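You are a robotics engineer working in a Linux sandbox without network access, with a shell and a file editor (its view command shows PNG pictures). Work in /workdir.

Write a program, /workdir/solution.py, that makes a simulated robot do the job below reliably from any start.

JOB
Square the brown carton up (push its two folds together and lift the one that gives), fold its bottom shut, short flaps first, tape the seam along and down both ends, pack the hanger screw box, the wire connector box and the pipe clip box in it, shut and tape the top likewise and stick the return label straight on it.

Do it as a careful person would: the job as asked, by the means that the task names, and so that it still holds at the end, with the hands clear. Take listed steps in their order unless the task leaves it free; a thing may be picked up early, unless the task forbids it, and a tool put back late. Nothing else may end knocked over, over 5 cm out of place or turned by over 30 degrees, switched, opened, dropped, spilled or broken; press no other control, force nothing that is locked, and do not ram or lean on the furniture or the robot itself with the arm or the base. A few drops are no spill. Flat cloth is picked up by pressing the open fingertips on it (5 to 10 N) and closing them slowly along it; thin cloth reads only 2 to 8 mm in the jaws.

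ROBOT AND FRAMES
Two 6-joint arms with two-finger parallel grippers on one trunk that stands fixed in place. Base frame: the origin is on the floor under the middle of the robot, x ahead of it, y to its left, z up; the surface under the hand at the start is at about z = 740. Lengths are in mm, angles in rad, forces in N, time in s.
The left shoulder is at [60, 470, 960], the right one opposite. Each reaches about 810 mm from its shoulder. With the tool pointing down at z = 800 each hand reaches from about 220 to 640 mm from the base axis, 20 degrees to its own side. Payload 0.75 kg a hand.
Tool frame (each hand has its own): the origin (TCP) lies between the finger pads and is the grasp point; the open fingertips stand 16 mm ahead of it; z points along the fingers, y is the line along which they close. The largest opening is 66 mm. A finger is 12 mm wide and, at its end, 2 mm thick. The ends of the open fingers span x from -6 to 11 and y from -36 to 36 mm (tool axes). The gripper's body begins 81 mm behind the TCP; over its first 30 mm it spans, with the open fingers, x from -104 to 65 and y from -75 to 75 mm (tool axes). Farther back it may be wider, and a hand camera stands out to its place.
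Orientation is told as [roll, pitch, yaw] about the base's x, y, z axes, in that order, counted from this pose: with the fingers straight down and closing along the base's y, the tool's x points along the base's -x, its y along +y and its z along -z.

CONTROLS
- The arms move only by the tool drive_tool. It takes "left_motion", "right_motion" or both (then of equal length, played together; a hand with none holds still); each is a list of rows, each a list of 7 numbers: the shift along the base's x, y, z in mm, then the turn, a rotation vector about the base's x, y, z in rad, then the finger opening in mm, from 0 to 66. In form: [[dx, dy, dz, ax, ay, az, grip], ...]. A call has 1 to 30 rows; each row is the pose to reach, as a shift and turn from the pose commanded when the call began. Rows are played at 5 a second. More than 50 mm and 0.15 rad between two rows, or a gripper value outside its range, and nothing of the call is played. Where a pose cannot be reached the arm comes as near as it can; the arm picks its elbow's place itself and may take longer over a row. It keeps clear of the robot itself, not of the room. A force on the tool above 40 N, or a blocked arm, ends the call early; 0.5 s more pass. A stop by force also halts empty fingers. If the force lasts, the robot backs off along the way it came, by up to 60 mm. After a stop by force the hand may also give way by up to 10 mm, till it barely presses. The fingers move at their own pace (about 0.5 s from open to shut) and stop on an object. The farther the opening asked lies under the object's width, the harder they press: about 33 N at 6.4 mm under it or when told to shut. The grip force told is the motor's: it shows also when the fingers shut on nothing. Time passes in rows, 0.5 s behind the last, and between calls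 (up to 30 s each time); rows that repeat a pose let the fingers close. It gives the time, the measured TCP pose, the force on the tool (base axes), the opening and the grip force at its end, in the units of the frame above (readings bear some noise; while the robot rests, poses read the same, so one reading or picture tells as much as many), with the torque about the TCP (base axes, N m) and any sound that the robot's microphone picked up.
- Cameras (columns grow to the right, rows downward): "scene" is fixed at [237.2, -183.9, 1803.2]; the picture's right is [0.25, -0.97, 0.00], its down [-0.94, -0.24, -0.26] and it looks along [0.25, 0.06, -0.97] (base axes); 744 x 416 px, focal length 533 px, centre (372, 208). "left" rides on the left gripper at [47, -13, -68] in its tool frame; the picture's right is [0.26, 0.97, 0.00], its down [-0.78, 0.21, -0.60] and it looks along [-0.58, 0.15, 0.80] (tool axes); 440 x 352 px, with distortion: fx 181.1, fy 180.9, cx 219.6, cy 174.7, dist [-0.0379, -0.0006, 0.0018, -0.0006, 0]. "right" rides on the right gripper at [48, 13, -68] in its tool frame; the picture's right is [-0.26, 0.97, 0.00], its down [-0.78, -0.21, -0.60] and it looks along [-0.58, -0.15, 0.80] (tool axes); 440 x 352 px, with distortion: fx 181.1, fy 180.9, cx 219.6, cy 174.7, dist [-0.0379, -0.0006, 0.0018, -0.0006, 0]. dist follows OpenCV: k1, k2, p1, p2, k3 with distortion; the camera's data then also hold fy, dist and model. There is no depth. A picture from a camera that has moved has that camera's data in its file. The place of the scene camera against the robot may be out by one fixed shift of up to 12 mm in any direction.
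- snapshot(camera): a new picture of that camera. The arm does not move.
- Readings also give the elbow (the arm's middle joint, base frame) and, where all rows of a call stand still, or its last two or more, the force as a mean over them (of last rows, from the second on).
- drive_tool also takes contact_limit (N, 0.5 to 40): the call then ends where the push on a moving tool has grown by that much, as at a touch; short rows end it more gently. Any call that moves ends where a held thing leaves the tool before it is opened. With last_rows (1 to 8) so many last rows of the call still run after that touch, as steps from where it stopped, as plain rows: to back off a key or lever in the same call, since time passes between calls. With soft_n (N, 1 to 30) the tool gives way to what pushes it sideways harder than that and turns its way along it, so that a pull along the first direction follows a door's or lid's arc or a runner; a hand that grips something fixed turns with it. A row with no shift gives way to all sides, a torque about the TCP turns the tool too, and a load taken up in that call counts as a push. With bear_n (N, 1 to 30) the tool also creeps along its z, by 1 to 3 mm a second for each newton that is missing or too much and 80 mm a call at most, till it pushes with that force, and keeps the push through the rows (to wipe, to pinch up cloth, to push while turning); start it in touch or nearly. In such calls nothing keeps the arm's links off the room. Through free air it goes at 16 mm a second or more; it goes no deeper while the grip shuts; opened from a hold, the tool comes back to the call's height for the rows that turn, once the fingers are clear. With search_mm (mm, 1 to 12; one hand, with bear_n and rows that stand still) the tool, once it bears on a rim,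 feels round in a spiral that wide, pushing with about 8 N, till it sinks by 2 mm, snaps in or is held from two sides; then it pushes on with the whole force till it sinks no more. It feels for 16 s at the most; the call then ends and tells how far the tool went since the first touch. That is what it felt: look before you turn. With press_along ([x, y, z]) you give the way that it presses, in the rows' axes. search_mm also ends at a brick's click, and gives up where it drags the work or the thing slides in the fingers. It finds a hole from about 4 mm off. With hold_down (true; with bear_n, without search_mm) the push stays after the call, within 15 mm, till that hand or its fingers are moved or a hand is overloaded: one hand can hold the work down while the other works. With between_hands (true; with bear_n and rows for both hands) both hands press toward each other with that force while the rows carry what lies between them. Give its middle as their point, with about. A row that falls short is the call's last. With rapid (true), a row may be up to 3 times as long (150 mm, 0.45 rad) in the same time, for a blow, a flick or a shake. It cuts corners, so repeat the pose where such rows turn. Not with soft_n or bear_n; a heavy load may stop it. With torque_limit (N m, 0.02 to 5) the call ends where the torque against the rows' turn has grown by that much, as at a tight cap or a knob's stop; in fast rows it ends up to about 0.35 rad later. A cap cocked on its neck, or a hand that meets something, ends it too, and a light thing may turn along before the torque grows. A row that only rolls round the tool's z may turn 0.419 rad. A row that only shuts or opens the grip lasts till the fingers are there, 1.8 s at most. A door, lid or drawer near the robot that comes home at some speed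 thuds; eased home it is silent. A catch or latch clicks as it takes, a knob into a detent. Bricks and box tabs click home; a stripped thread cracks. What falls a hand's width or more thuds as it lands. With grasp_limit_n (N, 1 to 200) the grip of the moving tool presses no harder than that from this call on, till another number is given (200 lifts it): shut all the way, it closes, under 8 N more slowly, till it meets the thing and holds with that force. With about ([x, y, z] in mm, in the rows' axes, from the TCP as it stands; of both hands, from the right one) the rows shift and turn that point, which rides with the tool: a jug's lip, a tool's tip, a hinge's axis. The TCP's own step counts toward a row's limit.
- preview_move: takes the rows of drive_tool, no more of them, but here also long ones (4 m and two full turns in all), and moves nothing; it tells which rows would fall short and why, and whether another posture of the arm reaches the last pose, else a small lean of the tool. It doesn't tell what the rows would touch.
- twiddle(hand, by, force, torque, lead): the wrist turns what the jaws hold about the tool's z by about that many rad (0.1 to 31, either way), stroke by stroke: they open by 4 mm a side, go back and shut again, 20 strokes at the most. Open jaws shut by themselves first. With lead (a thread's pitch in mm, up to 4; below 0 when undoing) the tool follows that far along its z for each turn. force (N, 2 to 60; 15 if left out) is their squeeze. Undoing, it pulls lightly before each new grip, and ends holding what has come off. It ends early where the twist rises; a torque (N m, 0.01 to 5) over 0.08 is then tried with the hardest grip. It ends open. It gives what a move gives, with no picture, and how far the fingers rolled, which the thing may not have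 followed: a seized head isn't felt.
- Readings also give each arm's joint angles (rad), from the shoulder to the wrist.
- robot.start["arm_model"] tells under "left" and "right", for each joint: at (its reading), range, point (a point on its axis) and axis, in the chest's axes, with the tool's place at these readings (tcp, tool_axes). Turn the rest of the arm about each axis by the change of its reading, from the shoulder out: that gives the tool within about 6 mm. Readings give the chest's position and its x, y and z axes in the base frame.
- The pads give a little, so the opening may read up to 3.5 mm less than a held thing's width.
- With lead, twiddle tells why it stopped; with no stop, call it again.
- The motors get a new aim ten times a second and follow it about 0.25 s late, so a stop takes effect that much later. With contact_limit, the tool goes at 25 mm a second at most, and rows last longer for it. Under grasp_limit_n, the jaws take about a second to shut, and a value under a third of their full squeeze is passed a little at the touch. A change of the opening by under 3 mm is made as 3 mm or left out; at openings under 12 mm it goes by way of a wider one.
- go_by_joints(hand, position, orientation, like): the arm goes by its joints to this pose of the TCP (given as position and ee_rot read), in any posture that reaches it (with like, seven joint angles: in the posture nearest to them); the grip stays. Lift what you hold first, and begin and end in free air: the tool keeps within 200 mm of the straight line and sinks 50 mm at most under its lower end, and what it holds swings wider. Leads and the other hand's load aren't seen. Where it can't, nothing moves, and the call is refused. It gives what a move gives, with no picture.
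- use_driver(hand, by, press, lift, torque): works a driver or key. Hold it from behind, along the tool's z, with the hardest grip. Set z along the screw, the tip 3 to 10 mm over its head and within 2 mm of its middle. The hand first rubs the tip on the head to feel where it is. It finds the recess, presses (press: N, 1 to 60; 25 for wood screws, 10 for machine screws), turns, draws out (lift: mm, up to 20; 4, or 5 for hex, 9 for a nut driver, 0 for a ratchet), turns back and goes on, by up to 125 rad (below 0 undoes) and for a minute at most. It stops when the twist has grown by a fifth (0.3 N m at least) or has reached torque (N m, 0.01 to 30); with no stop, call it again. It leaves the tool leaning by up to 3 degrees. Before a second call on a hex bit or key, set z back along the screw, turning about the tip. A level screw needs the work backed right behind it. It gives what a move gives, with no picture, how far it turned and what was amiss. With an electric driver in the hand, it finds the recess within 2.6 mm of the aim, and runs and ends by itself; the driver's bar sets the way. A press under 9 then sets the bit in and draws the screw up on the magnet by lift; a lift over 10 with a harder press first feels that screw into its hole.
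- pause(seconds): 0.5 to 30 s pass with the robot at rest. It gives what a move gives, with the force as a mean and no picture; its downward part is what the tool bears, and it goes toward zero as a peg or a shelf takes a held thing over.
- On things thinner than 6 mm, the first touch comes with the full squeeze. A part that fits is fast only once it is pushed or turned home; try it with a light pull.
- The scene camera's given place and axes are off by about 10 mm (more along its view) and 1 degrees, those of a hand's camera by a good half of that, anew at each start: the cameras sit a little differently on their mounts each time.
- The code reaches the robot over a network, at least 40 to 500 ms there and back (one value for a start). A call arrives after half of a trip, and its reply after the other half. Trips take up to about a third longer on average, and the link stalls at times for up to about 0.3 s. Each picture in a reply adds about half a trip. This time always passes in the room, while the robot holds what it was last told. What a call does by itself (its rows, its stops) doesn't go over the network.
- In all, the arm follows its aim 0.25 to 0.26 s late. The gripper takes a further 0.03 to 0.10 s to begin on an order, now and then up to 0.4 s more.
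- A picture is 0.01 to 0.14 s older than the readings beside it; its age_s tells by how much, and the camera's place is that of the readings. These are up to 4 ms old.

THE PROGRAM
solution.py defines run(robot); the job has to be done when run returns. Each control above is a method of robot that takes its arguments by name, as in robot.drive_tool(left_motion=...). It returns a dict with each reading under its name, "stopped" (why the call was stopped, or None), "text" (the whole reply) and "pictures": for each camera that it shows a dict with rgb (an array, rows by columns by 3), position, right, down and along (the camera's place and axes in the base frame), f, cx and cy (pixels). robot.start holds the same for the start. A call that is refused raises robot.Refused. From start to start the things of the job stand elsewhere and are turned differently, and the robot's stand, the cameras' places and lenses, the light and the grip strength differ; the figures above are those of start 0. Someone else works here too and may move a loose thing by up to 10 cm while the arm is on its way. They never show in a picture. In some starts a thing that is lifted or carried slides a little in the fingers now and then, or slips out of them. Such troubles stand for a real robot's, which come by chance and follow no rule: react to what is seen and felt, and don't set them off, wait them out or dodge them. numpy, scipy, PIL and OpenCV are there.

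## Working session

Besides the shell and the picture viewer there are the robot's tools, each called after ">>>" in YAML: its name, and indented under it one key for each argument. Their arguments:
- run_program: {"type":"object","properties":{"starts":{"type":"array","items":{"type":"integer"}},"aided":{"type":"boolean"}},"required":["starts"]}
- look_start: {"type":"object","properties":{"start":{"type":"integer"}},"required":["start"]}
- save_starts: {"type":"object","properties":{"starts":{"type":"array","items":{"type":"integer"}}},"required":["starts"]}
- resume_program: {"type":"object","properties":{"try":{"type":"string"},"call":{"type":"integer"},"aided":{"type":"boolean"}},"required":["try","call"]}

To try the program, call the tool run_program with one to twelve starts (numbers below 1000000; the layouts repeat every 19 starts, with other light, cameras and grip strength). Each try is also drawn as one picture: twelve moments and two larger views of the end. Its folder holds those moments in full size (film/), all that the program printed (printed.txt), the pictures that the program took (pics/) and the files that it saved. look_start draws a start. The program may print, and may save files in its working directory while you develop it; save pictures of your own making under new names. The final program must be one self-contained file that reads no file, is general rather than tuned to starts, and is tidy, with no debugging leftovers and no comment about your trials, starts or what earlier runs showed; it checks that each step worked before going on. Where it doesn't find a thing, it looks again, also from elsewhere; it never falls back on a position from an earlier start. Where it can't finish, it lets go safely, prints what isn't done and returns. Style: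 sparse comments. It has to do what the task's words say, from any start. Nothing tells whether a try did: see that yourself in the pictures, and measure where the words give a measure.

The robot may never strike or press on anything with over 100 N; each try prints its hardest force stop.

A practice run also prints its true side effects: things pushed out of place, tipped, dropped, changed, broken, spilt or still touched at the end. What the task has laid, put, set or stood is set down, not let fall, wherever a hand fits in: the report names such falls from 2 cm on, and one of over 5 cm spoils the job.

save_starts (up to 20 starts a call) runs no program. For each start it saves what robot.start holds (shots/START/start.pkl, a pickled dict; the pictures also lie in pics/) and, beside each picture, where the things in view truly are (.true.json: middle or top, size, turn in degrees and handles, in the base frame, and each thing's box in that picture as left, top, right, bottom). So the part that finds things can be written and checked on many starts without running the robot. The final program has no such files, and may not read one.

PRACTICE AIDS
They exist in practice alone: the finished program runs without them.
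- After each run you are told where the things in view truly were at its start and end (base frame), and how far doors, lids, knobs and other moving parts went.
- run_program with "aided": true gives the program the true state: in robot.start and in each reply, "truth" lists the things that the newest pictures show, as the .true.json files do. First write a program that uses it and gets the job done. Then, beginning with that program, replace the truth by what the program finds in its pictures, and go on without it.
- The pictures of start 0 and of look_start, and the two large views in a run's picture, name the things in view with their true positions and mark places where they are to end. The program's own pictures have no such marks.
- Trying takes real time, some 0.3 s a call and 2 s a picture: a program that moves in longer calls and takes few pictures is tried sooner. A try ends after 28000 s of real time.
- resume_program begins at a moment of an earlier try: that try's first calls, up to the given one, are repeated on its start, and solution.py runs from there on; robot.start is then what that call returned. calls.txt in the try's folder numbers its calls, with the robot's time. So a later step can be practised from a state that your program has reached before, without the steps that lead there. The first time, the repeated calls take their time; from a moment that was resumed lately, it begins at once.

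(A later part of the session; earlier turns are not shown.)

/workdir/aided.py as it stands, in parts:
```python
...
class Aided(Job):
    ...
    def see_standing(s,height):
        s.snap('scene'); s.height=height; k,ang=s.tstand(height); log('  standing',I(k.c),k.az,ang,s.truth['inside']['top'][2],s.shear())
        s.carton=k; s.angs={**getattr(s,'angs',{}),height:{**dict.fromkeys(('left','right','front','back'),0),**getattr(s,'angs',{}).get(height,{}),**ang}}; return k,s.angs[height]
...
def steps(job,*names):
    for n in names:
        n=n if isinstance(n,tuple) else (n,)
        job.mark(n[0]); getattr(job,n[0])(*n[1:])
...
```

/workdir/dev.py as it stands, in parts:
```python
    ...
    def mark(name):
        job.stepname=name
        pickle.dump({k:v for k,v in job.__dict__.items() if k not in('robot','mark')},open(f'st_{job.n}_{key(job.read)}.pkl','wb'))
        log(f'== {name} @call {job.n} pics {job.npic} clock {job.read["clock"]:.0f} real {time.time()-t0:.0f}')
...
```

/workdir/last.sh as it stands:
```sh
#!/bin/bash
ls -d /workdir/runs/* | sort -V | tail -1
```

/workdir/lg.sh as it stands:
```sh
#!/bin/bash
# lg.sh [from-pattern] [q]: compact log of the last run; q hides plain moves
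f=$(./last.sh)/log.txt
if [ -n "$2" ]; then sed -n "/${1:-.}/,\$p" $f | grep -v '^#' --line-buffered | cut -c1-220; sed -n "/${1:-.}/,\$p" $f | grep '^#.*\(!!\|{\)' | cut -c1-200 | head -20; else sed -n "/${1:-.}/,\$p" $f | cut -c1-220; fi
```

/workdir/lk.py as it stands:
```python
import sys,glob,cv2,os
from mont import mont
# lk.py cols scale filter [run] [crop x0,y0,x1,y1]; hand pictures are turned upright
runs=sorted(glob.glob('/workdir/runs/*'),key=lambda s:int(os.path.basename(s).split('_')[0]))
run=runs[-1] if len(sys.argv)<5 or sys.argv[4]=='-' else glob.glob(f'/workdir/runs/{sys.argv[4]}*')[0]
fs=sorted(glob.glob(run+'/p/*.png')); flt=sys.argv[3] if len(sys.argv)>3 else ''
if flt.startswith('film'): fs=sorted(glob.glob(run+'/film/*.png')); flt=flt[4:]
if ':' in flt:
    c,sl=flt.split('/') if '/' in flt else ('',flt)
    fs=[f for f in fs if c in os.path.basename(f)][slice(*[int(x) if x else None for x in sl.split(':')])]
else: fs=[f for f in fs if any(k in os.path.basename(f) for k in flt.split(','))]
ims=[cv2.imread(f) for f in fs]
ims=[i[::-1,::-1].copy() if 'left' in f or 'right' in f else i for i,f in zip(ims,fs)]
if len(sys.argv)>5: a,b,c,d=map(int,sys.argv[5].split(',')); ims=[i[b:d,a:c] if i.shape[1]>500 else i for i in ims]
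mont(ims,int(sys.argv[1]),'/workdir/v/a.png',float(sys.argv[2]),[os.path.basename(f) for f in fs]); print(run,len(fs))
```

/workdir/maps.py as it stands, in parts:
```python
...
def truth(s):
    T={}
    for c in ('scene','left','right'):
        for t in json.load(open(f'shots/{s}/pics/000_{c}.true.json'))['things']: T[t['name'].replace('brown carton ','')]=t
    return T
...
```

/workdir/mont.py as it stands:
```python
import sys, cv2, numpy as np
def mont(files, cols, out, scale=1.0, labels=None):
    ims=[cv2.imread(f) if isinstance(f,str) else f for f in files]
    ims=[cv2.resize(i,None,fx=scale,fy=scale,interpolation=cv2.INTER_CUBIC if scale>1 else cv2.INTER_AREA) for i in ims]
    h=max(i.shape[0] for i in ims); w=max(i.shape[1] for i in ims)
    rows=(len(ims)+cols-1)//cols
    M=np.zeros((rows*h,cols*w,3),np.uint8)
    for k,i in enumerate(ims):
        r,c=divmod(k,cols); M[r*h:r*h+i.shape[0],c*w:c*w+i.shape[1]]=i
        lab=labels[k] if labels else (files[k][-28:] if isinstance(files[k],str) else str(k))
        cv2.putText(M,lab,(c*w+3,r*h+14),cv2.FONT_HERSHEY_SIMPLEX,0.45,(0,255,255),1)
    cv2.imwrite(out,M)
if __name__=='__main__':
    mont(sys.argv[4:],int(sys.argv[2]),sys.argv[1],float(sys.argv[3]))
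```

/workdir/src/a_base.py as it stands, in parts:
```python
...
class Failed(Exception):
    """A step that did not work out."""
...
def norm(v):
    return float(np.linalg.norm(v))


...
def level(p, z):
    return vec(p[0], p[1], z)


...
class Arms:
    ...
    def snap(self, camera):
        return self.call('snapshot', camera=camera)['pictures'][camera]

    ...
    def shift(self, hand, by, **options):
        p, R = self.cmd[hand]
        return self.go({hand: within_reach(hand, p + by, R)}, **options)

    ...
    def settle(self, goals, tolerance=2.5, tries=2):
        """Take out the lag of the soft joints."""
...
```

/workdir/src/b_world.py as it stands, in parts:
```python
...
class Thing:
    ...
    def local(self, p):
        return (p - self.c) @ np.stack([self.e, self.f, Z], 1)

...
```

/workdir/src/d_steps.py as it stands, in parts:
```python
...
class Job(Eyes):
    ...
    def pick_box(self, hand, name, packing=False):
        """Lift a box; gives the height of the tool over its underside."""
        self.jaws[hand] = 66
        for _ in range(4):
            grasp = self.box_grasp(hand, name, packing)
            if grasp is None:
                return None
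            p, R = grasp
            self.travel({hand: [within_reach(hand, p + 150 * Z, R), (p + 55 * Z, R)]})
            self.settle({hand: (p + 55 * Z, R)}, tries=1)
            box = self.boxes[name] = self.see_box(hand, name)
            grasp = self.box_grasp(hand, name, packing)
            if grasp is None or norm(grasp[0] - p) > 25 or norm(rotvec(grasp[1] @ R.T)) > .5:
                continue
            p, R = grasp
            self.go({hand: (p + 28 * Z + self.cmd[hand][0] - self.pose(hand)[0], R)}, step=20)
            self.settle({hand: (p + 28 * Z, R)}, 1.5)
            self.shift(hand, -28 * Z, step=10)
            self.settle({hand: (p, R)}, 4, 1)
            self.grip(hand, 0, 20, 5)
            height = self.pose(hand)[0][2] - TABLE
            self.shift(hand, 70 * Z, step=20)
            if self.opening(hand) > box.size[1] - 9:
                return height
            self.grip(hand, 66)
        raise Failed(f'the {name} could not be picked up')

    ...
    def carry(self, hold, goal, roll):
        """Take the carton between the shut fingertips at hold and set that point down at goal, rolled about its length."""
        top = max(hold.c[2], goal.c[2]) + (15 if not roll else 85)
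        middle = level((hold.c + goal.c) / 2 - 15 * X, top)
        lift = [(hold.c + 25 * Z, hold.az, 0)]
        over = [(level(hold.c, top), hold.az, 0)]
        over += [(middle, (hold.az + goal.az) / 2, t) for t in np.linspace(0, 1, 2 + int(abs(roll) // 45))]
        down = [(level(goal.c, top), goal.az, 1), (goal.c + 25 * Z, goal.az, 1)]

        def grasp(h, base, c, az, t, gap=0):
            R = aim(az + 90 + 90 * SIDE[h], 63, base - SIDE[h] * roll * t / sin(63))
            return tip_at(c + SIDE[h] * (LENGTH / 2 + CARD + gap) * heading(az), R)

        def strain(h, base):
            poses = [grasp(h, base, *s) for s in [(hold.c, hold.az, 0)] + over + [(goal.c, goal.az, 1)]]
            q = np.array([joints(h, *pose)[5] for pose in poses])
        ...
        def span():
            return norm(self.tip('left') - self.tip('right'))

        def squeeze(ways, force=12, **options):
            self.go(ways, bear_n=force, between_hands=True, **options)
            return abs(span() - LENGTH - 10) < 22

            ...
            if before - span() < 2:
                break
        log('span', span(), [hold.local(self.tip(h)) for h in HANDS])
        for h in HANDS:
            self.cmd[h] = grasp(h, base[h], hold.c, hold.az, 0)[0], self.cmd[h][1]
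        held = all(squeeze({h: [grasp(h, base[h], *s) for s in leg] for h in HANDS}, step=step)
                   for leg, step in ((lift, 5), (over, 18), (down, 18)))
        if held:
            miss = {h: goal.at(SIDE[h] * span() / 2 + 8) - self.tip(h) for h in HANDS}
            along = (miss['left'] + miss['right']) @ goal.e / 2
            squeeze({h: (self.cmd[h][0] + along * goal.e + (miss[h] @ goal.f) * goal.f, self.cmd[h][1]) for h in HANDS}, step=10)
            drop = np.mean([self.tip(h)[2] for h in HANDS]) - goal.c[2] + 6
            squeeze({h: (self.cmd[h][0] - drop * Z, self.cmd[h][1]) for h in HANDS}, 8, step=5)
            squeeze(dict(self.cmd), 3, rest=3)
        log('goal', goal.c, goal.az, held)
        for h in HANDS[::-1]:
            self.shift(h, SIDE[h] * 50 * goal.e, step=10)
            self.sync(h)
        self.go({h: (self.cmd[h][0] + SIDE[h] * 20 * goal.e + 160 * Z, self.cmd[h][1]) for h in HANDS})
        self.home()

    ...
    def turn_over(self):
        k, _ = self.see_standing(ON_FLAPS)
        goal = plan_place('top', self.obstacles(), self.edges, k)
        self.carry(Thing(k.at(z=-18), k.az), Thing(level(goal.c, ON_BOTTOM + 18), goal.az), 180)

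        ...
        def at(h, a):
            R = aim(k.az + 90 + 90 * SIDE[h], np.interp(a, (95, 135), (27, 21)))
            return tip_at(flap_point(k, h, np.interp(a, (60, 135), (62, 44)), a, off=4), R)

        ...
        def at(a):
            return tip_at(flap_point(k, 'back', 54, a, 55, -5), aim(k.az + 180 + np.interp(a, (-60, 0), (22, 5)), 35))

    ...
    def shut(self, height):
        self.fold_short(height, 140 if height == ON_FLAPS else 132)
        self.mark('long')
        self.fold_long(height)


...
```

View /workdir/v/a.png

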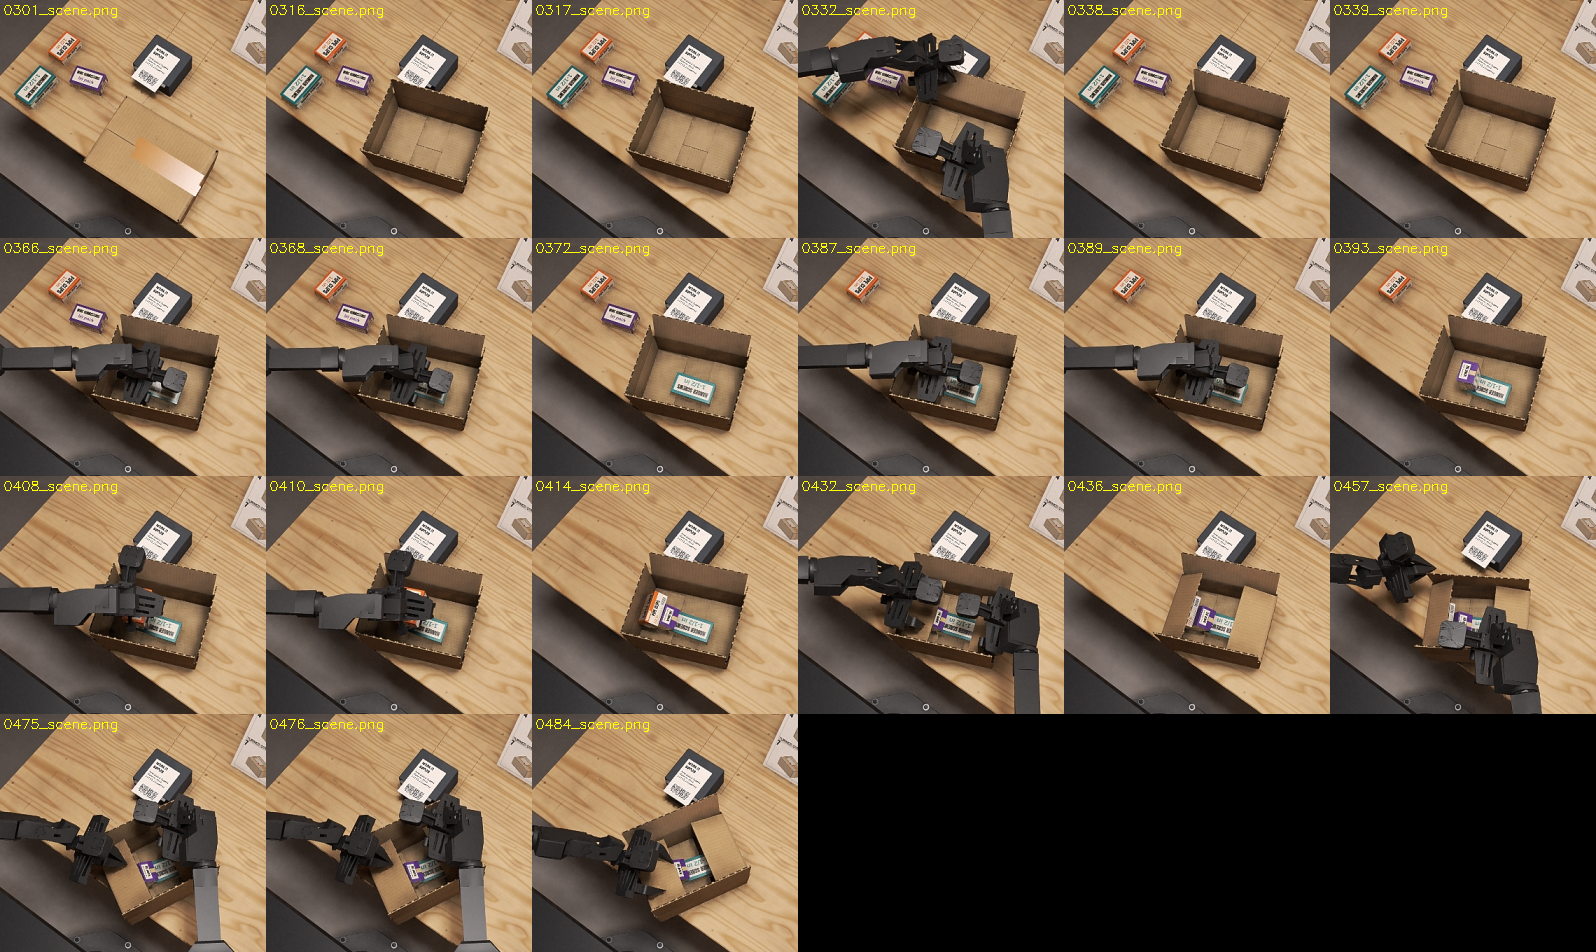

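```bash
cd /workdir; cat > cfg.py <<'E'
exec(open('/workdir/aided.py').read())
def main(job):
    job.edges=(300,464)
    steps(job,'clear_table')
    play=job.play
    def play2(paths,**o):
        if o.get('between_hands') and len(paths['left'])>10:
            for i in range(0,len(paths['left']),4):
                play({h:w[i:i+4] for h,w in paths.items()},**o); job.snap('scene')
                log({k:I(v['centre']) for k,v in job.truth.items() if k in job.seen and 'wall' in k},[I(job.tip(h)) for h in HANDS])
                if norm(job.tip('left')-job.tip('right'))<225: raise Failed('lost')
        else: return play(paths,**o)
    job.play=play2
    try: job.turn_over()
    finally: del job.play
E
```

```text
(no output)
```

>>> resume_program:
  try: "074_start5"
  call: 298
  aided: true

```text
start 5: the program ran to its end; ended at 501 s after 20 calls; force stops 0; side effects: none; picture: runs/082_start5/film.png
truly, at the start (base frame, mm): hanger screw box middle [398.0, 162.0, 760.0], turned 84.0 degrees; brown carton inside top [475.0, -165.0, 828.0], turned -90.0 degrees; wire connector box middle [503.0, 227.0, 760.0], turned -74.0 degrees; pipe clip box middle [512.0, 92.0, 758.0], turned 139.0 degrees; return label middle [620.0, 80.0, 815.0], turned -90.0 degrees; brown carton left bottom flap middle [430.0, -130.0, 749.0], turned to 0.0 degrees (shut 90.0, open 0.0); brown carton front bottom flap middle [426.0, -165.0, 742.0], turned to 0.0 degrees (shut 90.0, open 0.0); brown carton left wall middle [520.0, -130.0, 749.0], turned to 2.0 degrees (shut 90.0, open 0.0); brown carton back bottom flap middle [426.0, -335.0, 752.0], turned to 0.0 degrees (shut 90.0, open 0.0); brown carton back wall middle [520.0, -335.0, 752.0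], turned to 178.0 degrees (shut 90.0, open 0.0); brown carton left top flap middle [610.0, -130.0, 749.0], turned to 0.0 degrees (shut 90.0, open 0.0); brown carton front top flap middle [614.0, -165.0, 742.0], turned to 0.0 degrees (shut 90.0, open 0.0); label feeder middle [646.0, 80.0, 777.0], turned -90.0 degrees; brown carton back top flap middle [614.0, -335.0, 752.0], turned to 0.0 degrees (shut 90.0, open 0.0)
truly, at the end (base frame, mm): hanger screw box middle [407.0, 331.0, 760.0], turned 180.0 degrees; wire connector box middle [503.0, 227.0, 760.0], turned -74.0 degrees; pipe clip box middle [543.0, 345.0, 758.0], turned 179.0 degrees; return label middle [620.0, 80.0, 815.0], turned -90.0 degrees; brown carton back wall middle [417.0, -33.0, 915.0], turned to 88.0 degrees (shut 90.0, open 0.0); brown carton left bottom flap middle [368.0, 41.0, 830.0], turned to 90.0 degrees (shut 90.0, open 0.0); brown carton left wall middle [413.0, 85.0, 829.0], turned to 92.0 degrees (shut 90.0, open 0.0); brown carton back bottom flap middle [366.0, -35.0, 872.0], turned to 90.2 degrees (shut 90.0, open 0.0); brown carton right wall middle [420.0, -158.0, 829.0], turned to 92.0 degrees (shut 90.0, open 0.0); brown carton right bottom flap middle [372.0, -117.0, 827.0], turned to 90.0 degrees (shut 90.0, open 0.0); brown carton back top flap middle [511.0, -31.0, 915.0], turned to 0.8 degrees (shut 90.0, open 0.0); brown carton left top flap middle [503.0, 88.0, 829.0], turned to 0.1 degrees (shut 90.0, open 0.0); brown carton right top flap middle [510.0, -155.0, 828.0], turned to 0.9 degrees (shut 90.0, open 0.0); brown carton front bottom flap middle [366.0, -41.0, 785.0], turned to 90.0 degrees (shut 90.0, open 0.0); brown carton front top flap middle [511.0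, -37.0, 743.0], turned to 1.2 degrees (shut 90.0, open 0.0); label feeder middle [646.0, 80.0, 777.0], turned -90.0 degrees
truly, parts that move: brown carton left bottom flap turns from 90 (shut) to 0 (open) degrees: 0 at the start, 0 to 90 on the way, 90 at the end; brown carton front bottom flap turns from 90 (shut) to 0 (open) degrees: 0 at the start, 0 to 90 on the way, 90 at the end; brown carton left wall turns from 90 (shut) to 0 (open) degrees: 2 at the start, 2 to 92.1 on the way, 92 at the end; brown carton back bottom flap turns from 90 (shut) to 0 (open) degrees: 0 at the start, 0 to 90.3 on the way, 90.2 at the end; brown carton back wall turns from 90 (shut) to 0 (open) degrees: 178 at the start, 87.9 to 178 on the way, 88 at the end; brown carton left top flap turns from 90 (shut) to 0 (open) degrees: 0 at the start, 0 to 1.3 on the way, 0.1 at the end; brown carton front top flap turns from 90 (shut) to 0 (open) degrees: 0 at the start, -1.5 to 1.2 on the way, 1.2 at the end; brown carton back top flap turns from 90 (shut) to 0 (open) degrees: 0 at the start, 0 to 0.8 on the way, 0.8 at the end
```

```bash
cd /workdir; ./lg.sh | head -50; python3 lk.py 5 0.8 scene - 100,60,500,400
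```

```text
== clear_table @call 300 pics 68 clock 476 real 0
#301 L(306,481,1078) lag(-16,-11,12) F(8,0,2) g66
  standing (406,-75,875) 93.0 {'right': 90.0, 'front': 90.0} 919.0 [92.1]
base {'left': 315, 'right': 30}
#303 L(411,112,882) lag(-14,-13,12) F(1,-0,4) g0 R(410,-249,882) lag(5,1,13) F(0,-1,4) g0
#304 L(408,103,844) lag(-10,-16,16) F(-7,5,4) g0 R(406,-238,845) lag(8,1,14) F(-6,-3,3) g0
#305 L(398,85,850) lag(-10,-15,25) F(7,-4,-6) g0 R(411,-236,849) lag(11,-0,24) F(2,-0,-6) g0
#306 L(399,87,858) lag(-11,-14,26) F(6,-4,-7) g0 R(415,-236,859) lag(10,-1,25) F(-1,-0,-8) g0
#307 L(399,69,866) lag(-10,-17,18) F(-5,5,2) g0 R(413,-218,860) lag(12,1,23) F(-1,-1,-5) g0
#308 L(417,64,862) lag(-28,-11,22) F(-9,17,4) g0 R(426,-215,860) lag(-1,-2,23) F(-3,-13,-2) g0 bear12
#309 L(420,64,862) lag(-31,-11,23) F(-9,19,4) g0 R(428,-215,861) lag(-3,-2,23) F(-3,-14,-2) g0 bear12
span 250.5 [array([123.6,  21.9,  -2.8]), array([-126.9,   15.6,   -3.9])]
#310 L(423,64,867) lag(-24,-1,22) F(-0,14,-10) g0 R(432,-213,880) lag(-18,0,9) F(-1,-12,-7) g0 bear12
#311 L(432,63,922) lag(-34,-0,27) F(-0,16,-11) g0 R(438,-214,940) lag(-24,1,9) F(0,-16,-5) g0 bear12
{'left wall': '(438,42,882)', 'back wall': '(367,-80,923)', 'right wall': '(457,-200,899)'} ['(434,50,914)', '(438,-200,932)']
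#313 L(419,98,933) lag(-32,8,16) F(7,12,-8) g0 R(435,-178,943) lag(-41,7,6) F(12,-18,-3) g0 bear12
{'left wall': '(389,76,896)', 'back wall': '(403,-41,985)', 'right wall': '(411,-167,900)'} ['(420,84,925)', '(436,-164,935)']
#315 L(417,98,934) lag(-31,8,16) F(-7,21,-6) g0 R(437,-176,946) lag(-42,5,4) F(8,-20,-0) g0 bear12
{'left wall': '(403,77,884)', 'back wall': '(378,-43,966)', 'right wall': '(431,-165,892)'} ['(418,85,925)', '(437,-162,938)']
#317 L(420,102,936) lag(-34,4,13) F(1,19,-4) g0 R(435,-176,945) lag(-41,5,4) F(11,-19,-1) g0 bear12
{'left wall': '(391,79,894)', 'back wall': '(403,-39,981)', 'right wall': '(412,-164,895)'} ['(421,88,928)', '(436,-162,937)']
#319 L(386,68,944) lag(1,38,5) F(2,-3,-4) g0 R(394,-131,945) lag(0,-40,4) F(8,6,-4) g0 bear12
{'left wall': '(413,85,829)', 'back wall': '(417,-33,915)', 'right wall': '(420,-158,829)'} ['(386,54,936)', '(393,-117,938)']
/src/d_steps.py", line 222, in carry
    held = all(squeeze({h: [grasp(h, base[h], *s) for s in leg] for h in HANDS}, step=step)
               for leg, step in ((lift, 5), (over, 18), (down, 18)))
  File "/workdir/src/d_steps.py", line 222, in <genexpr>
    held = all(squeeze({h: [grasp(h, base[h], *s) for s in leg] for h in HANDS}, step=step)
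               ~~~~~~~^^^^^^^^^^^^^^^^^^^^^^^^^^^^^^^^^^^^^^^^^^^^^^^^^^^^^^^^^^^^^^^^^^^^^
  File "/workdir/src/d_steps.py", line 202, in squeeze
    self.go(ways, bear_n=force, between_hands=True, **options)
    ~~~~~~~^^^^^^^^^^^^^^^^^^^^^^^^^^^^^^^^^^^^^^^^^^^^^^^^^^^
  File "/workdir/src/a_base.py", line 203, in go
    return self.play({h: path + path[-1:] * rest for h, path in paths.items()}, **options)
           ~~~~~~~~~^^^^^^^^^^^^^^^^^^^^^^^^^^^^^^^^^^^^^^^^^^^^^^^^^^^^^^^^^^^^^^^^^^^^^^
  File "cfg", line 11, in play2
sol.Failed: lost

== end @call 320 pics 74 clock 501 real 25
/workdir/runs/082_start5 6
```

View /workdir/v/a.png

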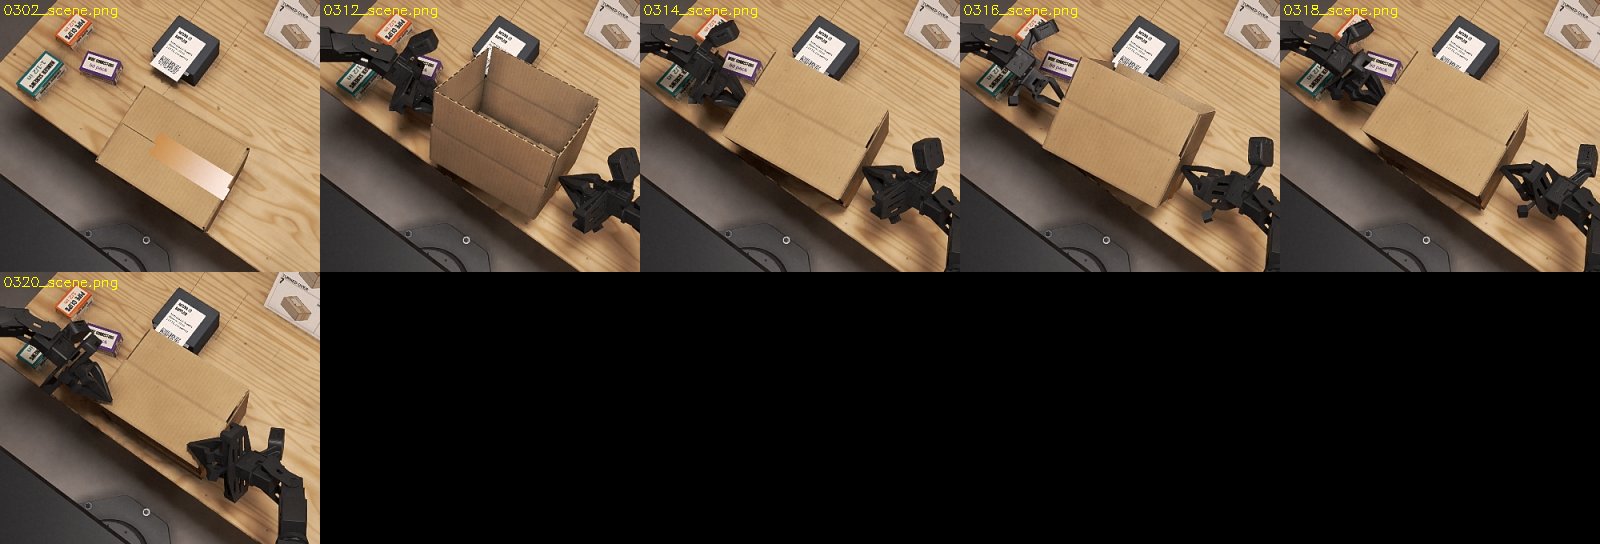

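```bash
cd /workdir; python3 - <<'E'
s=open('src/d_steps.py').read()
s=s.replace("R = aim(az + 90 + 90 * SIDE[h], 63, base - SIDE[h] * roll * t / sin(63))","R = aim(az + 90 + 90 * SIDE[h], np.interp(c[2], (815, 845), (72, 90)), base - SIDE[h] * roll * t)")
s=s.replace("def squeeze(ways, force=12,","def squeeze(ways, force=10,")
s=s.replace("down = [(level(goal.c, top), goal.az, 1), (goal.c + 25 * Z, goal.az, 1)]","down = [(level(goal.c, top), goal.az, 1), (goal.c + 32 * Z, goal.az, 1), (goal.c + 18 * Z, goal.az, 1)]")
open('src/d_steps.py','w').write(s)
E
```

```text
(no output)
```

>>> resume_program:
  try: "074_start5"
  call: 298
  aided: true

```text
start 5: the program ran to its end; ended at 529 s after 43 calls; force stops 0; side effects: none; picture: runs/083_start5/film.png
truly, at the start (base frame, mm): hanger screw box middle [398.0, 162.0, 760.0], turned 84.0 degrees; brown carton inside top [475.0, -165.0, 828.0], turned -90.0 degrees; wire connector box middle [503.0, 227.0, 760.0], turned -74.0 degrees; pipe clip box middle [512.0, 92.0, 758.0], turned 139.0 degrees; return label middle [620.0, 80.0, 815.0], turned -90.0 degrees; brown carton left bottom flap middle [430.0, -130.0, 749.0], turned to 0.0 degrees (shut 90.0, open 0.0); brown carton front bottom flap middle [426.0, -165.0, 742.0], turned to 0.0 degrees (shut 90.0, open 0.0); brown carton left wall middle [520.0, -130.0, 749.0], turned to 2.0 degrees (shut 90.0, open 0.0); brown carton back bottom flap middle [426.0, -335.0, 752.0], turned to 0.0 degrees (shut 90.0, open 0.0); brown carton back wall middle [520.0, -335.0, 752.0], turned to 178.0 degrees (shut 90.0, open 0.0); brown carton left top flap middle [610.0, -130.0, 749.0], turned to 0.0 degrees (shut 90.0, open 0.0);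 brown carton front top flap middle [614.0, -165.0, 742.0], turned to 0.0 degrees (shut 90.0, open 0.0); label feeder middle [646.0, 80.0, 777.0], turned -90.0 degrees; brown carton back top flap middle [614.0, -335.0, 752.0], turned to 0.0 degrees (shut 90.0, open 0.0)
truly, at the end (base frame, mm): brown carton middle [467.0, 9.0, 793.0], turned -83.0 degrees; hanger screw box middle [407.0, 331.0, 760.0], turned 179.0 degrees; brown carton inside top [381.0, -1.0, 748.0], turned -83.0 degrees; wire connector box middle [503.0, 227.0, 760.0], turned -74.0 degrees; pipe clip box middle [543.0, 345.0, 758.0], turned 179.0 degrees; return label middle [620.0, 80.0, 815.0], turned -90.0 degrees; brown carton left top flap middle [366.0, 122.0, 882.0], turned to 1.3 degrees (shut 90.0, open 0.0); brown carton right top flap middle [394.0, -118.0, 882.0], turned to 0.9 degrees (shut 90.0, open 0.0); red tape gun middle [549.0, -590.0, 769.0], turned 10.0 degrees
truly, parts that move: brown carton left bottom flap turns from 90 (shut) to 0 (open) degrees: 0 at the start, 0 to 90 on the way, 89.9 at the end; brown carton front bottom flap turns from 90 (shut) to 0 (open) degrees: 0 at the start, 0 to 90 on the way, 90 at the end; brown carton left wall turns from 90 (shut) to 0 (open) degrees: 2 at the start, 2 to 92.1 on the way, 92.1 at the end; brown carton back bottom flap turns from 90 (shut) to 0 (open) degrees: 0 at the start, 0 to 90.3 on the way, 90.2 at the end; brown carton back wall turns from 90 (shut) to 0 (open) degrees: 178 at the start, 87.9 to 178 on the way, 87.9 at the end; brown carton left top flap turns from 90 (shut) to 0 (open) degrees: 0 at the start, 0 to 1.3 on the way, 1.3 at the end; brown carton front top flap turns from 90 (shut) to 0 (open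) degrees: 0 at the start, -6.5 to 0 on the way, -1.1 at the end; brown carton back top flap turns from 90 (shut) to 0 (open) degrees: 0 at the start, 0 to 1.1 on the way, 1.1 at the end
```

```bash
cd /workdir; ./lg.sh | head -50; python3 lk.py 5 0.8 scene - 100,60,500,400
```

```text
== clear_table @call 300 pics 68 clock 476 real 0
#301 L(306,481,1078) lag(-16,-11,12) F(8,0,2) g66
  standing (406,-75,875) 93.0 {'right': 90.0, 'front': 90.0} 919.0 [92.1]
base {'left': 285, 'right': 60}
#303 L(408,113,872) lag(-11,-14,16) F(-5,3,5) g0 R(406,-251,874) lag(9,1,13) F(-5,-1,5) g0
#304 L(408,104,836) lag(-10,-15,16) F(-6,4,6) g0 R(406,-238,839) lag(8,-0,13) F(-7,-2,5) g0
#305 L(397,88,841) lag(-10,-14,27) F(7,-3,-10) g0 R(412,-238,842) lag(11,-1,23) F(2,0,-7) g0
#306 L(398,89,854) lag(-10,-14,25) F(7,-3,-9) g0 R(415,-238,852) lag(11,-2,23) F(3,-0,-9) g0
#307 L(399,71,858) lag(-10,-16,21) F(-4,3,0) g0 R(414,-220,852) lag(11,-0,22) F(-1,-0,-6) g0
#308 L(413,66,861) lag(-25,-11,18) F(-9,15,6) g0 R(421,-216,853) lag(4,-4,22) F(-4,-11,-4) g0 bear10
#309 L(415,66,861) lag(-26,-11,18) F(-8,16,6) g0 R(421,-216,853) lag(3,-4,22) F(-3,-11,-5) g0 bear10
span 250.2 [array([124.3,  16.8,   4.1]), array([-125.7,    8.6,   -4. ])]
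#310 L(418,65,868) lag(-19,-0,14) F(3,8,-11) g0 R(427,-216,875) lag(-14,1,7) F(-1,-10,-7) g0 bear10
#311 L(429,64,929) lag(-30,0,13) F(8,8,-11) g0 R(437,-217,938) lag(-24,2,4) F(11,-13,-7) g0 bear10
{'left wall': '(434,43,941)', 'back wall': '(522,-74,950)', 'right wall': '(437,-200,960)'} ['(431,49,928)', '(437,-201,938)']
#313 L(415,102,932) lag(-28,5,10) F(9,11,-11) g0 R(428,-179,938) lag(-34,6,4) F(10,-16,-8) g0 bear10
{'left wall': '(422,82,943)', 'back wall': '(513,-34,940)', 'right wall': '(431,-161,959)'} ['(416,86,932)', '(429,-163,938)']
#315 L(413,102,934) lag(-27,5,8) F(-3,18,-5) g0 R(430,-179,939) lag(-36,6,3) F(9,-17,-5) g0 bear10
{'left wall': '(427,82,937)', 'back wall': '(508,-36,904)', 'right wall': '(440,-160,960)'} ['(414,86,934)', '(431,-163,940)']
#317 L(411,102,937) lag(-24,5,5) F(0,15,-4) g0 R(429,-179,939) lag(-35,6,3) F(7,-16,-5) g0 bear10
{'left wall': '(428,81,929)', 'back wall': '(488,-41,873)', 'right wall': '(445,-161,956)'} ['(412,86,937)', '(430,-163,940)']
#319 L(412,102,941) lag(-25,5,1) F(-1,14,-1) g0 R(428,-179,938) lag(-33,7,4) F(12,-14,-9) g0 bear10
{'left wall': '(426,79,923)', 'back wall': '(456,-46,852)', 'right wall': '(448,-162,950)'} ['(413,86,941)', '(429,-163,939)']
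#321 L(413,102,944) lag(-26,5,-2) F(-1,14,-1) g0 R(428,-179,937) lag(-34,7,5) F(12,-14,-9) g0 bear10
{'left wall': '(422,79,916)', 'back wall': '(419,-49,844)', 'right wall': '(450,-162,942)'} ['(414,86,944)', '(429,-163,937)']
#323 L(415,104,944) lag(-28,4,-2) F(-3,15,1) g0 R(427,-179,936) lag(-33,6,6) F(9,-14,-9) g0 bear10
{'left wall': '(414,78,911)', 'back wall': '(382,-52,852)', 'right wall': '(448,-162,934)'} ['(416,88,944)', '(429,-163,936)']
#325 L(416,104,943) lag(-29,3,-1) F(3,13,-0) g0 R(426,-178,937) lag(-32,6,5) F(8,-15,-9) g0 bear10
{'left wall': '(405,78,908)', 'back wall': '(350,-54,874)', 'right wall': '(443,-162,929)'} ['(417,89,943)', '(428,-162,937)']
#327 L(418,106,941) lag(-32,2,1) F(4,14,-4) g0 R(426,-177,938) lag(-31,5,4) F(10,-14,-9) g0 bear10
{'left wall': '(397,78,908)', 'back wall': '(331,-53,907)', 'right wall': '(436,-162,925)'} ['(420,90,941)', '(427,-161,937)']
#329 L(420,106,940) lag(-33,1,2) F(6,12,-4) g0 R(425,-177,937) lag(-31,4,5) F(7,-14,-8) g0 bear10
{'left wall': '(396,79,909)', 'back wall': '(329,-52,915)', 'right wall': '(434,-162,925)'} ['(422,90,940)', '(426,-161,937)']
#331 L(429,146,930) lag(-24,4,-4) F(-7,15,3) g0 R(436,-136,926) lag(-31,6,0) F(-7,-18,5) g0 bear10
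{'left wall': '(405,119,900)', 'back wall': '(339,-13,906)', 'right wall': '(446,-121,913)'} ['(430,130,930)', '(438,-121,925)']
#333 L(424,147,865) lag(-19,3,-4) F(-8,14,4) g0 R(432,-135,862) lag(-27,5,-1) F(-6,-16,6) g0 bear10
{'left wall': '(399,119,835)', 'back wall': '(335,-13,841)', 'right wall': '(442,-120,849)'} ['(425,131,865)', '(434,-119,861)']
#335 L(424,148,828) lag(-19,1,5) F(6,9,-9) g0 R(426,-134,822) lag(-21,4,11) F(3,-10,-9) g0 bear10
{'left wall': '(400,123,795)', 'back wall': '(331,-7,800)', 'right wall': '(435,-118,807)'} ['(425,133,826)', '(427,-118,819)']
#337 L(405,156,827) lag(-21,5,6) F(6,12,-12) g0 R(415,-125,824) lag(-32,6,9) F(10,-13,-11) g0 bear10
#338 L(403,156,824) lag(-19,4,-6) F(-6,16,8) g0 R(413,-125,818) lag(-30,6,-0) F(-3,-18,5) g0 bear8
#339 L(400,158,824) lag(-16,3,-6) F(2,7,-1) g0 R(406,-124,818) lag(-23,5,-0) F(4,-7,0) g0 bear3
goal [405.  10. 813.] 90 True
#340 R(385,-155,813) lag(-2,-14,4) F(7,3,-10) g0
#341 L(389,196,820) lag(-5,14,-2) F(5,-2,-8) g0
#342 L(388,216,980) lag(1,0,0) F(1,0,-6) g0 R(384,-175,973) lag(0,0,0) F(-0,-1,-7) g0
#343 L(293,468,1092) lag(-3,2,-2) F(0,0,-5) g0 R(293,-469,1095) lag(-3,-1,-5) F(1,-1,-6) g0
== end @call 343 pics 82 clock 529 real 64
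/workdir/runs/083_start5 14
```

View /workdir/v/a.png

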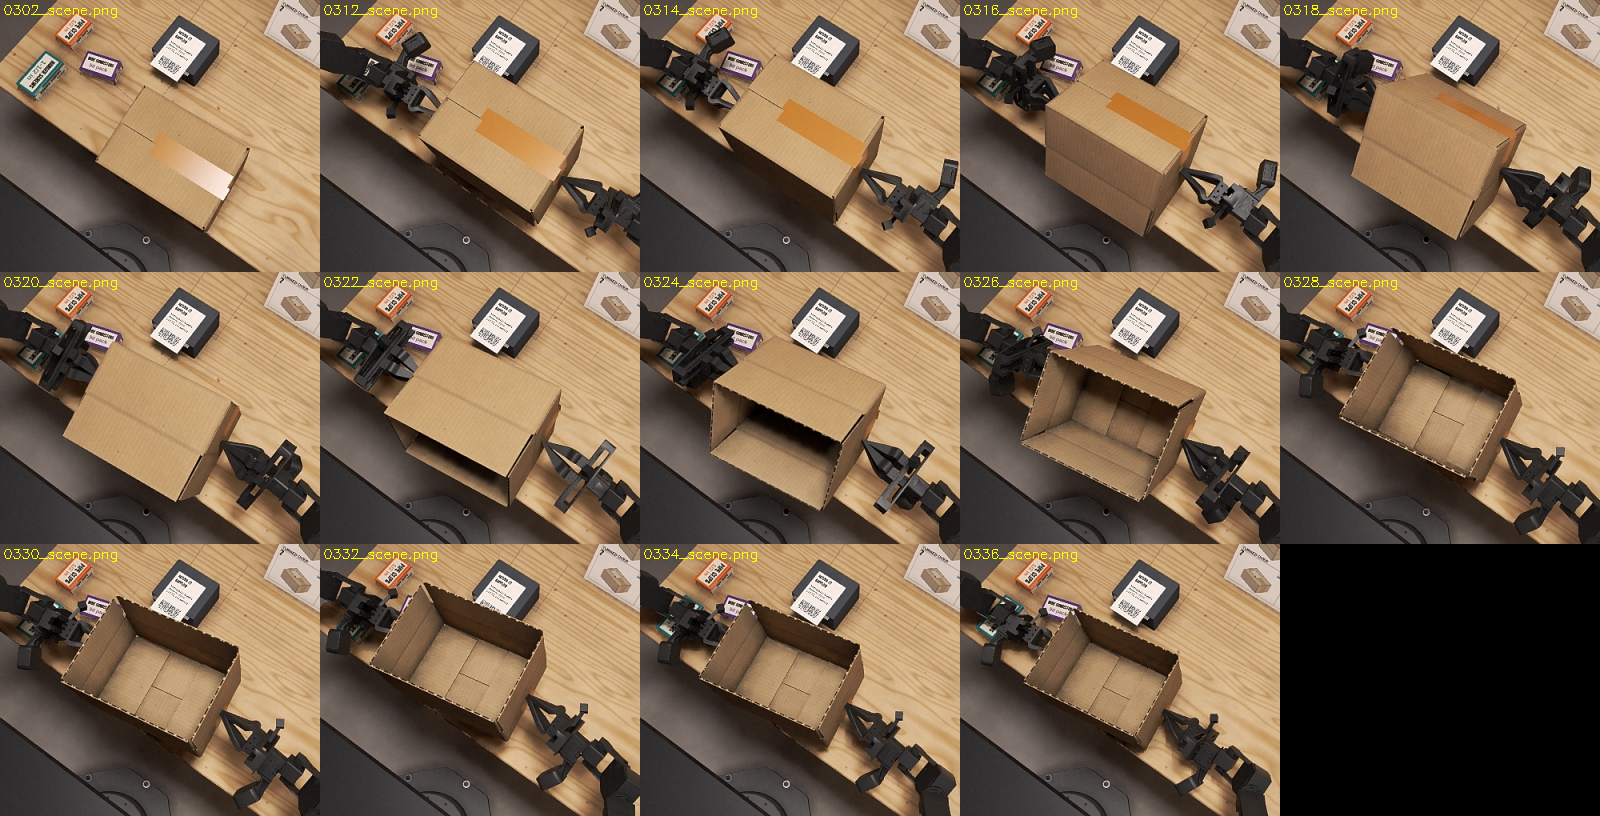

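```bash
cd /workdir; python3 - <<'E'
s=open('src/d_steps.py').read()
a=s.index("            miss = {h: goal.at(SIDE[h] * span()"); b=s.index("            drop = np.mean(")
s=s[:a]+'''            along = 8 - np.mean([goal.local(self.tip(h))[0] for h in HANDS])
'''+s[b:]
s=s.replace("squeeze({h: (self.cmd[h][0] - drop * Z, self.cmd[h][1]) for h in HANDS}, 8, step=5)","squeeze({h: [(self.cmd[h][0] + along * goal.e - t * drop * Z, self.cmd[h][1]) for t in (.3, 1)] for h in HANDS}, 8, step=6)")
s=s.replace("            self.shift(hand, -28 * Z, step=10)\n            self.settle({hand: (p, R)}, 4, 1)\n","            if not self.shift(hand, -28 * Z, step=10, contact_limit=18):\n                self.shift(hand, 40 * Z)\n                continue\n            self.settle({hand: (p, R)}, 4, 1)\n")
open('src/d_steps.py','w').write(s)
E
cat > cfg.py <<'E'
exec(open('/workdir/aided.py').read())
def main(job):
    job.edges=(300,464)
    steps(job,'clear_table','turn_over'); k,_=job.see_standing(ON_BOTTOM); assert job.truth['inside']['top'][2]<760 and k.c[1]>-20
    steps(job,'spread_flap'); job.see_standing(ON_BOTTOM); job.angs[ON_BOTTOM]['back']=-28; steps(job,'pack'); job.mark('shut'); job.shut(ON_BOTTOM)
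E
```

```text
(no output)
```

>>> resume_program:
  try: "074_start5"
  call: 298
  aided: true

```text
start 5: the program ran to its end; ended at 771 s after 169 calls; force stops 2, the hardest at 51 N; side effects: rt carton front top is still touched; picture: runs/084_start5/film.png
truly, at the start (base frame, mm): hanger screw box middle [398.0, 162.0, 760.0], turned 84.0 degrees; brown carton inside top [475.0, -165.0, 828.0], turned -90.0 degrees; wire connector box middle [503.0, 227.0, 760.0], turned -74.0 degrees; pipe clip box middle [512.0, 92.0, 758.0], turned 139.0 degrees; return label middle [620.0, 80.0, 815.0], turned -90.0 degrees; brown carton left bottom flap middle [430.0, -130.0, 749.0], turned to 0.0 degrees (shut 90.0, open 0.0); brown carton front bottom flap middle [426.0, -165.0, 742.0], turned to 0.0 degrees (shut 90.0, open 0.0); brown carton left wall middle [520.0, -130.0, 749.0], turned to 2.0 degrees (shut 90.0, open 0.0); brown carton back bottom flap middle [426.0, -335.0, 752.0], turned to 0.0 degrees (shut 90.0, open 0.0); brown carton back wall middle [520.0, -335.0, 752.0], turned to 178.0 degrees (shut 90.0, open 0.0); brown carton left top flap middle [610.0, -130.0, 749.0], turned to 0.0 degrees (shut 90.0, open 0.0); brown carton front top flap middle [614.0, -165.0, 742.0], turned to 0.0 degrees (shut 90.0, open 0.0); label feeder middle [646.0, 80.0, 777.0], turned -90.0 degrees; brown carton back top flap middle [614.0, -335.0, 752.0], turned to 0.0 degrees (shut 90.0, open 0.0)
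truly, at the end (base frame, mm): brown carton middle [479.0, 41.0, 792.0], turned -77.0 degrees; wire connector box middle [392.0, 68.0, 767.0], turned 106.0 degrees; pipe clip box middle [398.0, 17.0, 805.0], turned -170.0 degrees; return label middle [620.0, 80.0, 815.0], turned -90.0 degrees; brown carton left top flap middle [377.0, 100.0, 851.0], turned to 74.7 degrees (shut 90.0, open 0.0); brown carton front top flap middle [480.0, 41.0, 886.0], turned to -0.4 degrees (shut 90.0, open 0.0); brown carton back top flap middle [311.0, 4.0, 886.0], turned to 1.4 degrees (shut 90.0, open 0.0); brown carton right top flap middle [412.0, -56.0, 849.0], turned to 76.3 degrees (shut 90.0, open 0.0); brown carton back wall middle [310.0, 4.0, 792.0], turned to 89.9 degrees (shut 90.0, open 0.0); brown carton left bottom flap middle [377.0, 99.0, 745.0], turned to 89.7 degrees (shut 90.0, open 0.0); brown carton front bottom flap middle [437.0, 31.0, 742.0], turned to 90.0 degrees (shut 90.0, open 0.0); brown carton back bottom flap middle [352.0, 13.0, 742.0], turned to 90.0 degrees (shut 90.0, open 0.0); brown carton right wall middle [421.0, -97.0, 792.0], turned to 90.1 degrees (shut 90.0, open 0.0); label feeder middle [646.0, 80.0, 777.0], turned -90.0 degrees
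truly, parts that move: brown carton left bottom flap turns from 90 (shut) to 0 (open) degrees: 0 at the start, 0 to 90 on the way, 89.7 at the end; brown carton front bottom flap turns from 90 (shut) to 0 (open) degrees: 0 at the start, 0 to 90.2 on the way, 90 at the end; brown carton left wall turns from 90 (shut) to 0 (open) degrees: 2 at the start, 2 to 92.1 on the way, 92.1 at the end; brown carton back bottom flap turns from 90 (shut) to 0 (open) degrees: 0 at the start, 0 to 90.3 on the way, 90 at the end; brown carton back wall turns from 90 (shut) to 0 (open) degrees: 178 at the start, 87.9 to 178 on the way, 89.9 at the end; brown carton left top flap turns from 90 (shut) to 0 (open) degrees: 0 at the start, 0 to 124.6 on the way, 74.7 at the end; brown carton front top flap turns from 90 (shut) to 0 (open) degrees: 0 at the start, -30.8 to 11.8 on the way, -0.4 at the end; brown carton back top flap turns from 90 (shut) to 0 (open) degrees: 0 at the start, -1.7 to 9.3 on the way, 1.4 at the end
```

```bash
cd /workdir; ./lg.sh . q; python3 lk.py 6 0.7 scene - 100,30,480,370
```

```text
== clear_table @call 300 pics 68 clock 476 real 0
== turn_over @call 301 pics 68 clock 478 real 1
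  standing (406,-75,875) 93.0 {'right': 90.0, 'front': 90.0} 919.0 [92.1]
base {'left': 285, 'right': 60}
span 250.1 [array([124.7,  16.8,   2.7]), array([-125.3,    9.2,   -2.5])]
goal [405.  10. 813.] 90 True
  standing (403,-2,795) 97.0 {'left': 1.3, 'right': 1.0} 748.0 []
== spread_flap @call 320 pics 70 clock 519 real 42
  standing (403,-2,795) 97.0 {'left': 1.3, 'right': 1.0} 748.0 []
   spread ? 97.0 {'left': 1.3, 'right': 0.9, 'back': -29.3, 'front': -1.7} 748.0 [92.1]
  standing (415,0,795) 97.0 {'left': 1.3, 'right': 0.9} 748.0 []
== pack @call 342 pics 73 clock 559 real 83
== hanger screw box @call 342 pics 73 clock 559 real 83
  standing (415,0,795) 97.0 {'left': 1.3, 'right': 0.9} 748.0 []
   at [ -4.5  20.8 104.8] [ -5.  18. 100.]
   at [-4.8 11.5 55.5] [-5.  11.  55.7]
   at [-28.8  -0.   34.2] [-32.    4.   40.7]
   at [-39.6   3.4  19.1] [-32.    4.    2.7]
== wire connector box @call 361 pics 77 clock 589 real 110
  standing (418,-4,795) 97.0 {'left': 1.1, 'right': -0.1} 748.0 []
   at [14.6 16.2 98.9] [ 11.   15.4 100. ]
   at [ 7.7 14.3 58.5] [ 7. 11. 55.]
   at [36.2 -0.7 22.5] [34.  4. 40.]
   at [34.6  4.5 16.7] [34.  4.  2.]
== pipe clip box @call 381 pics 81 clock 624 real 143
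  standing (418,-4,795) 97.0 {'left': 1.1, 'right': -0.1} 748.0 []
   at [ 9.9 27.1 98.7] [  6.7  28.2 100. ]
   at [ 6.3 24.  91.7] [ 2.2 23.8 91.6]
   at [-2.1 17.6 79.4] [ 0.  18.  76.6]
   at [-1.3 18.  35.8] [ 0.  18.  38.6]
== shut @call 403 pics 85 clock 655 real 172
  standing (418,-4,795) 97.0 {'left': 1.1, 'right': -0.1} 748.0 []
   deep ? 97.0 {'left': 123.1, 'right': 126.4, 'back': -14.8, 'front': -1.1} 748.0 [92.1]
== long @call 424 pics 87 clock 694 real 217
  standing (418,-4,795) 97.0 {} 748.0 []
  swung 29.3 63.9
   back ? 97.0 {'left': 76.5, 'right': 77.9, 'back': 11.2, 'front': 4.6} 748.0 [90.1]
  swung 37.1 61.7
   front ? 97.0 {'left': 74.8, 'right': 82.1, 'back': 5.2, 'front': 1.4} 748.0 [90.1]
  standing (418,-4,795) 97.0 {'left': 74.8, 'right': 82.1, 'back': 5.2, 'front': 1.4} 748.0 [90.1]
   straddled ? 97.0 {'left': 74.7, 'right': 76.3, 'back': -0.4, 'front': 1.4} 748.0 [90.1]
[55.5  1.9 83.7]
== end @call 469 pics 92 clock 770 real 328
#440 L(465,132,929) lag(-70,-61,-10) F(-4,5,-0) g0 !!stopped in row 3 (left hand): the arm was blocked; the commanded pose 
#451 R(483,-1,950) lag(-35,8,-106) F(-15,-13,-3) g36 !!stopped in row 4 (right hand): the force on the tool passed its limit 
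#461 L(387,64,891) lag(5,14,-34) F(1,-2,2) g0 !!stopped in row 12 (left hand): the force on the tool passed its limit 
/workdir/runs/084_start5 21
```

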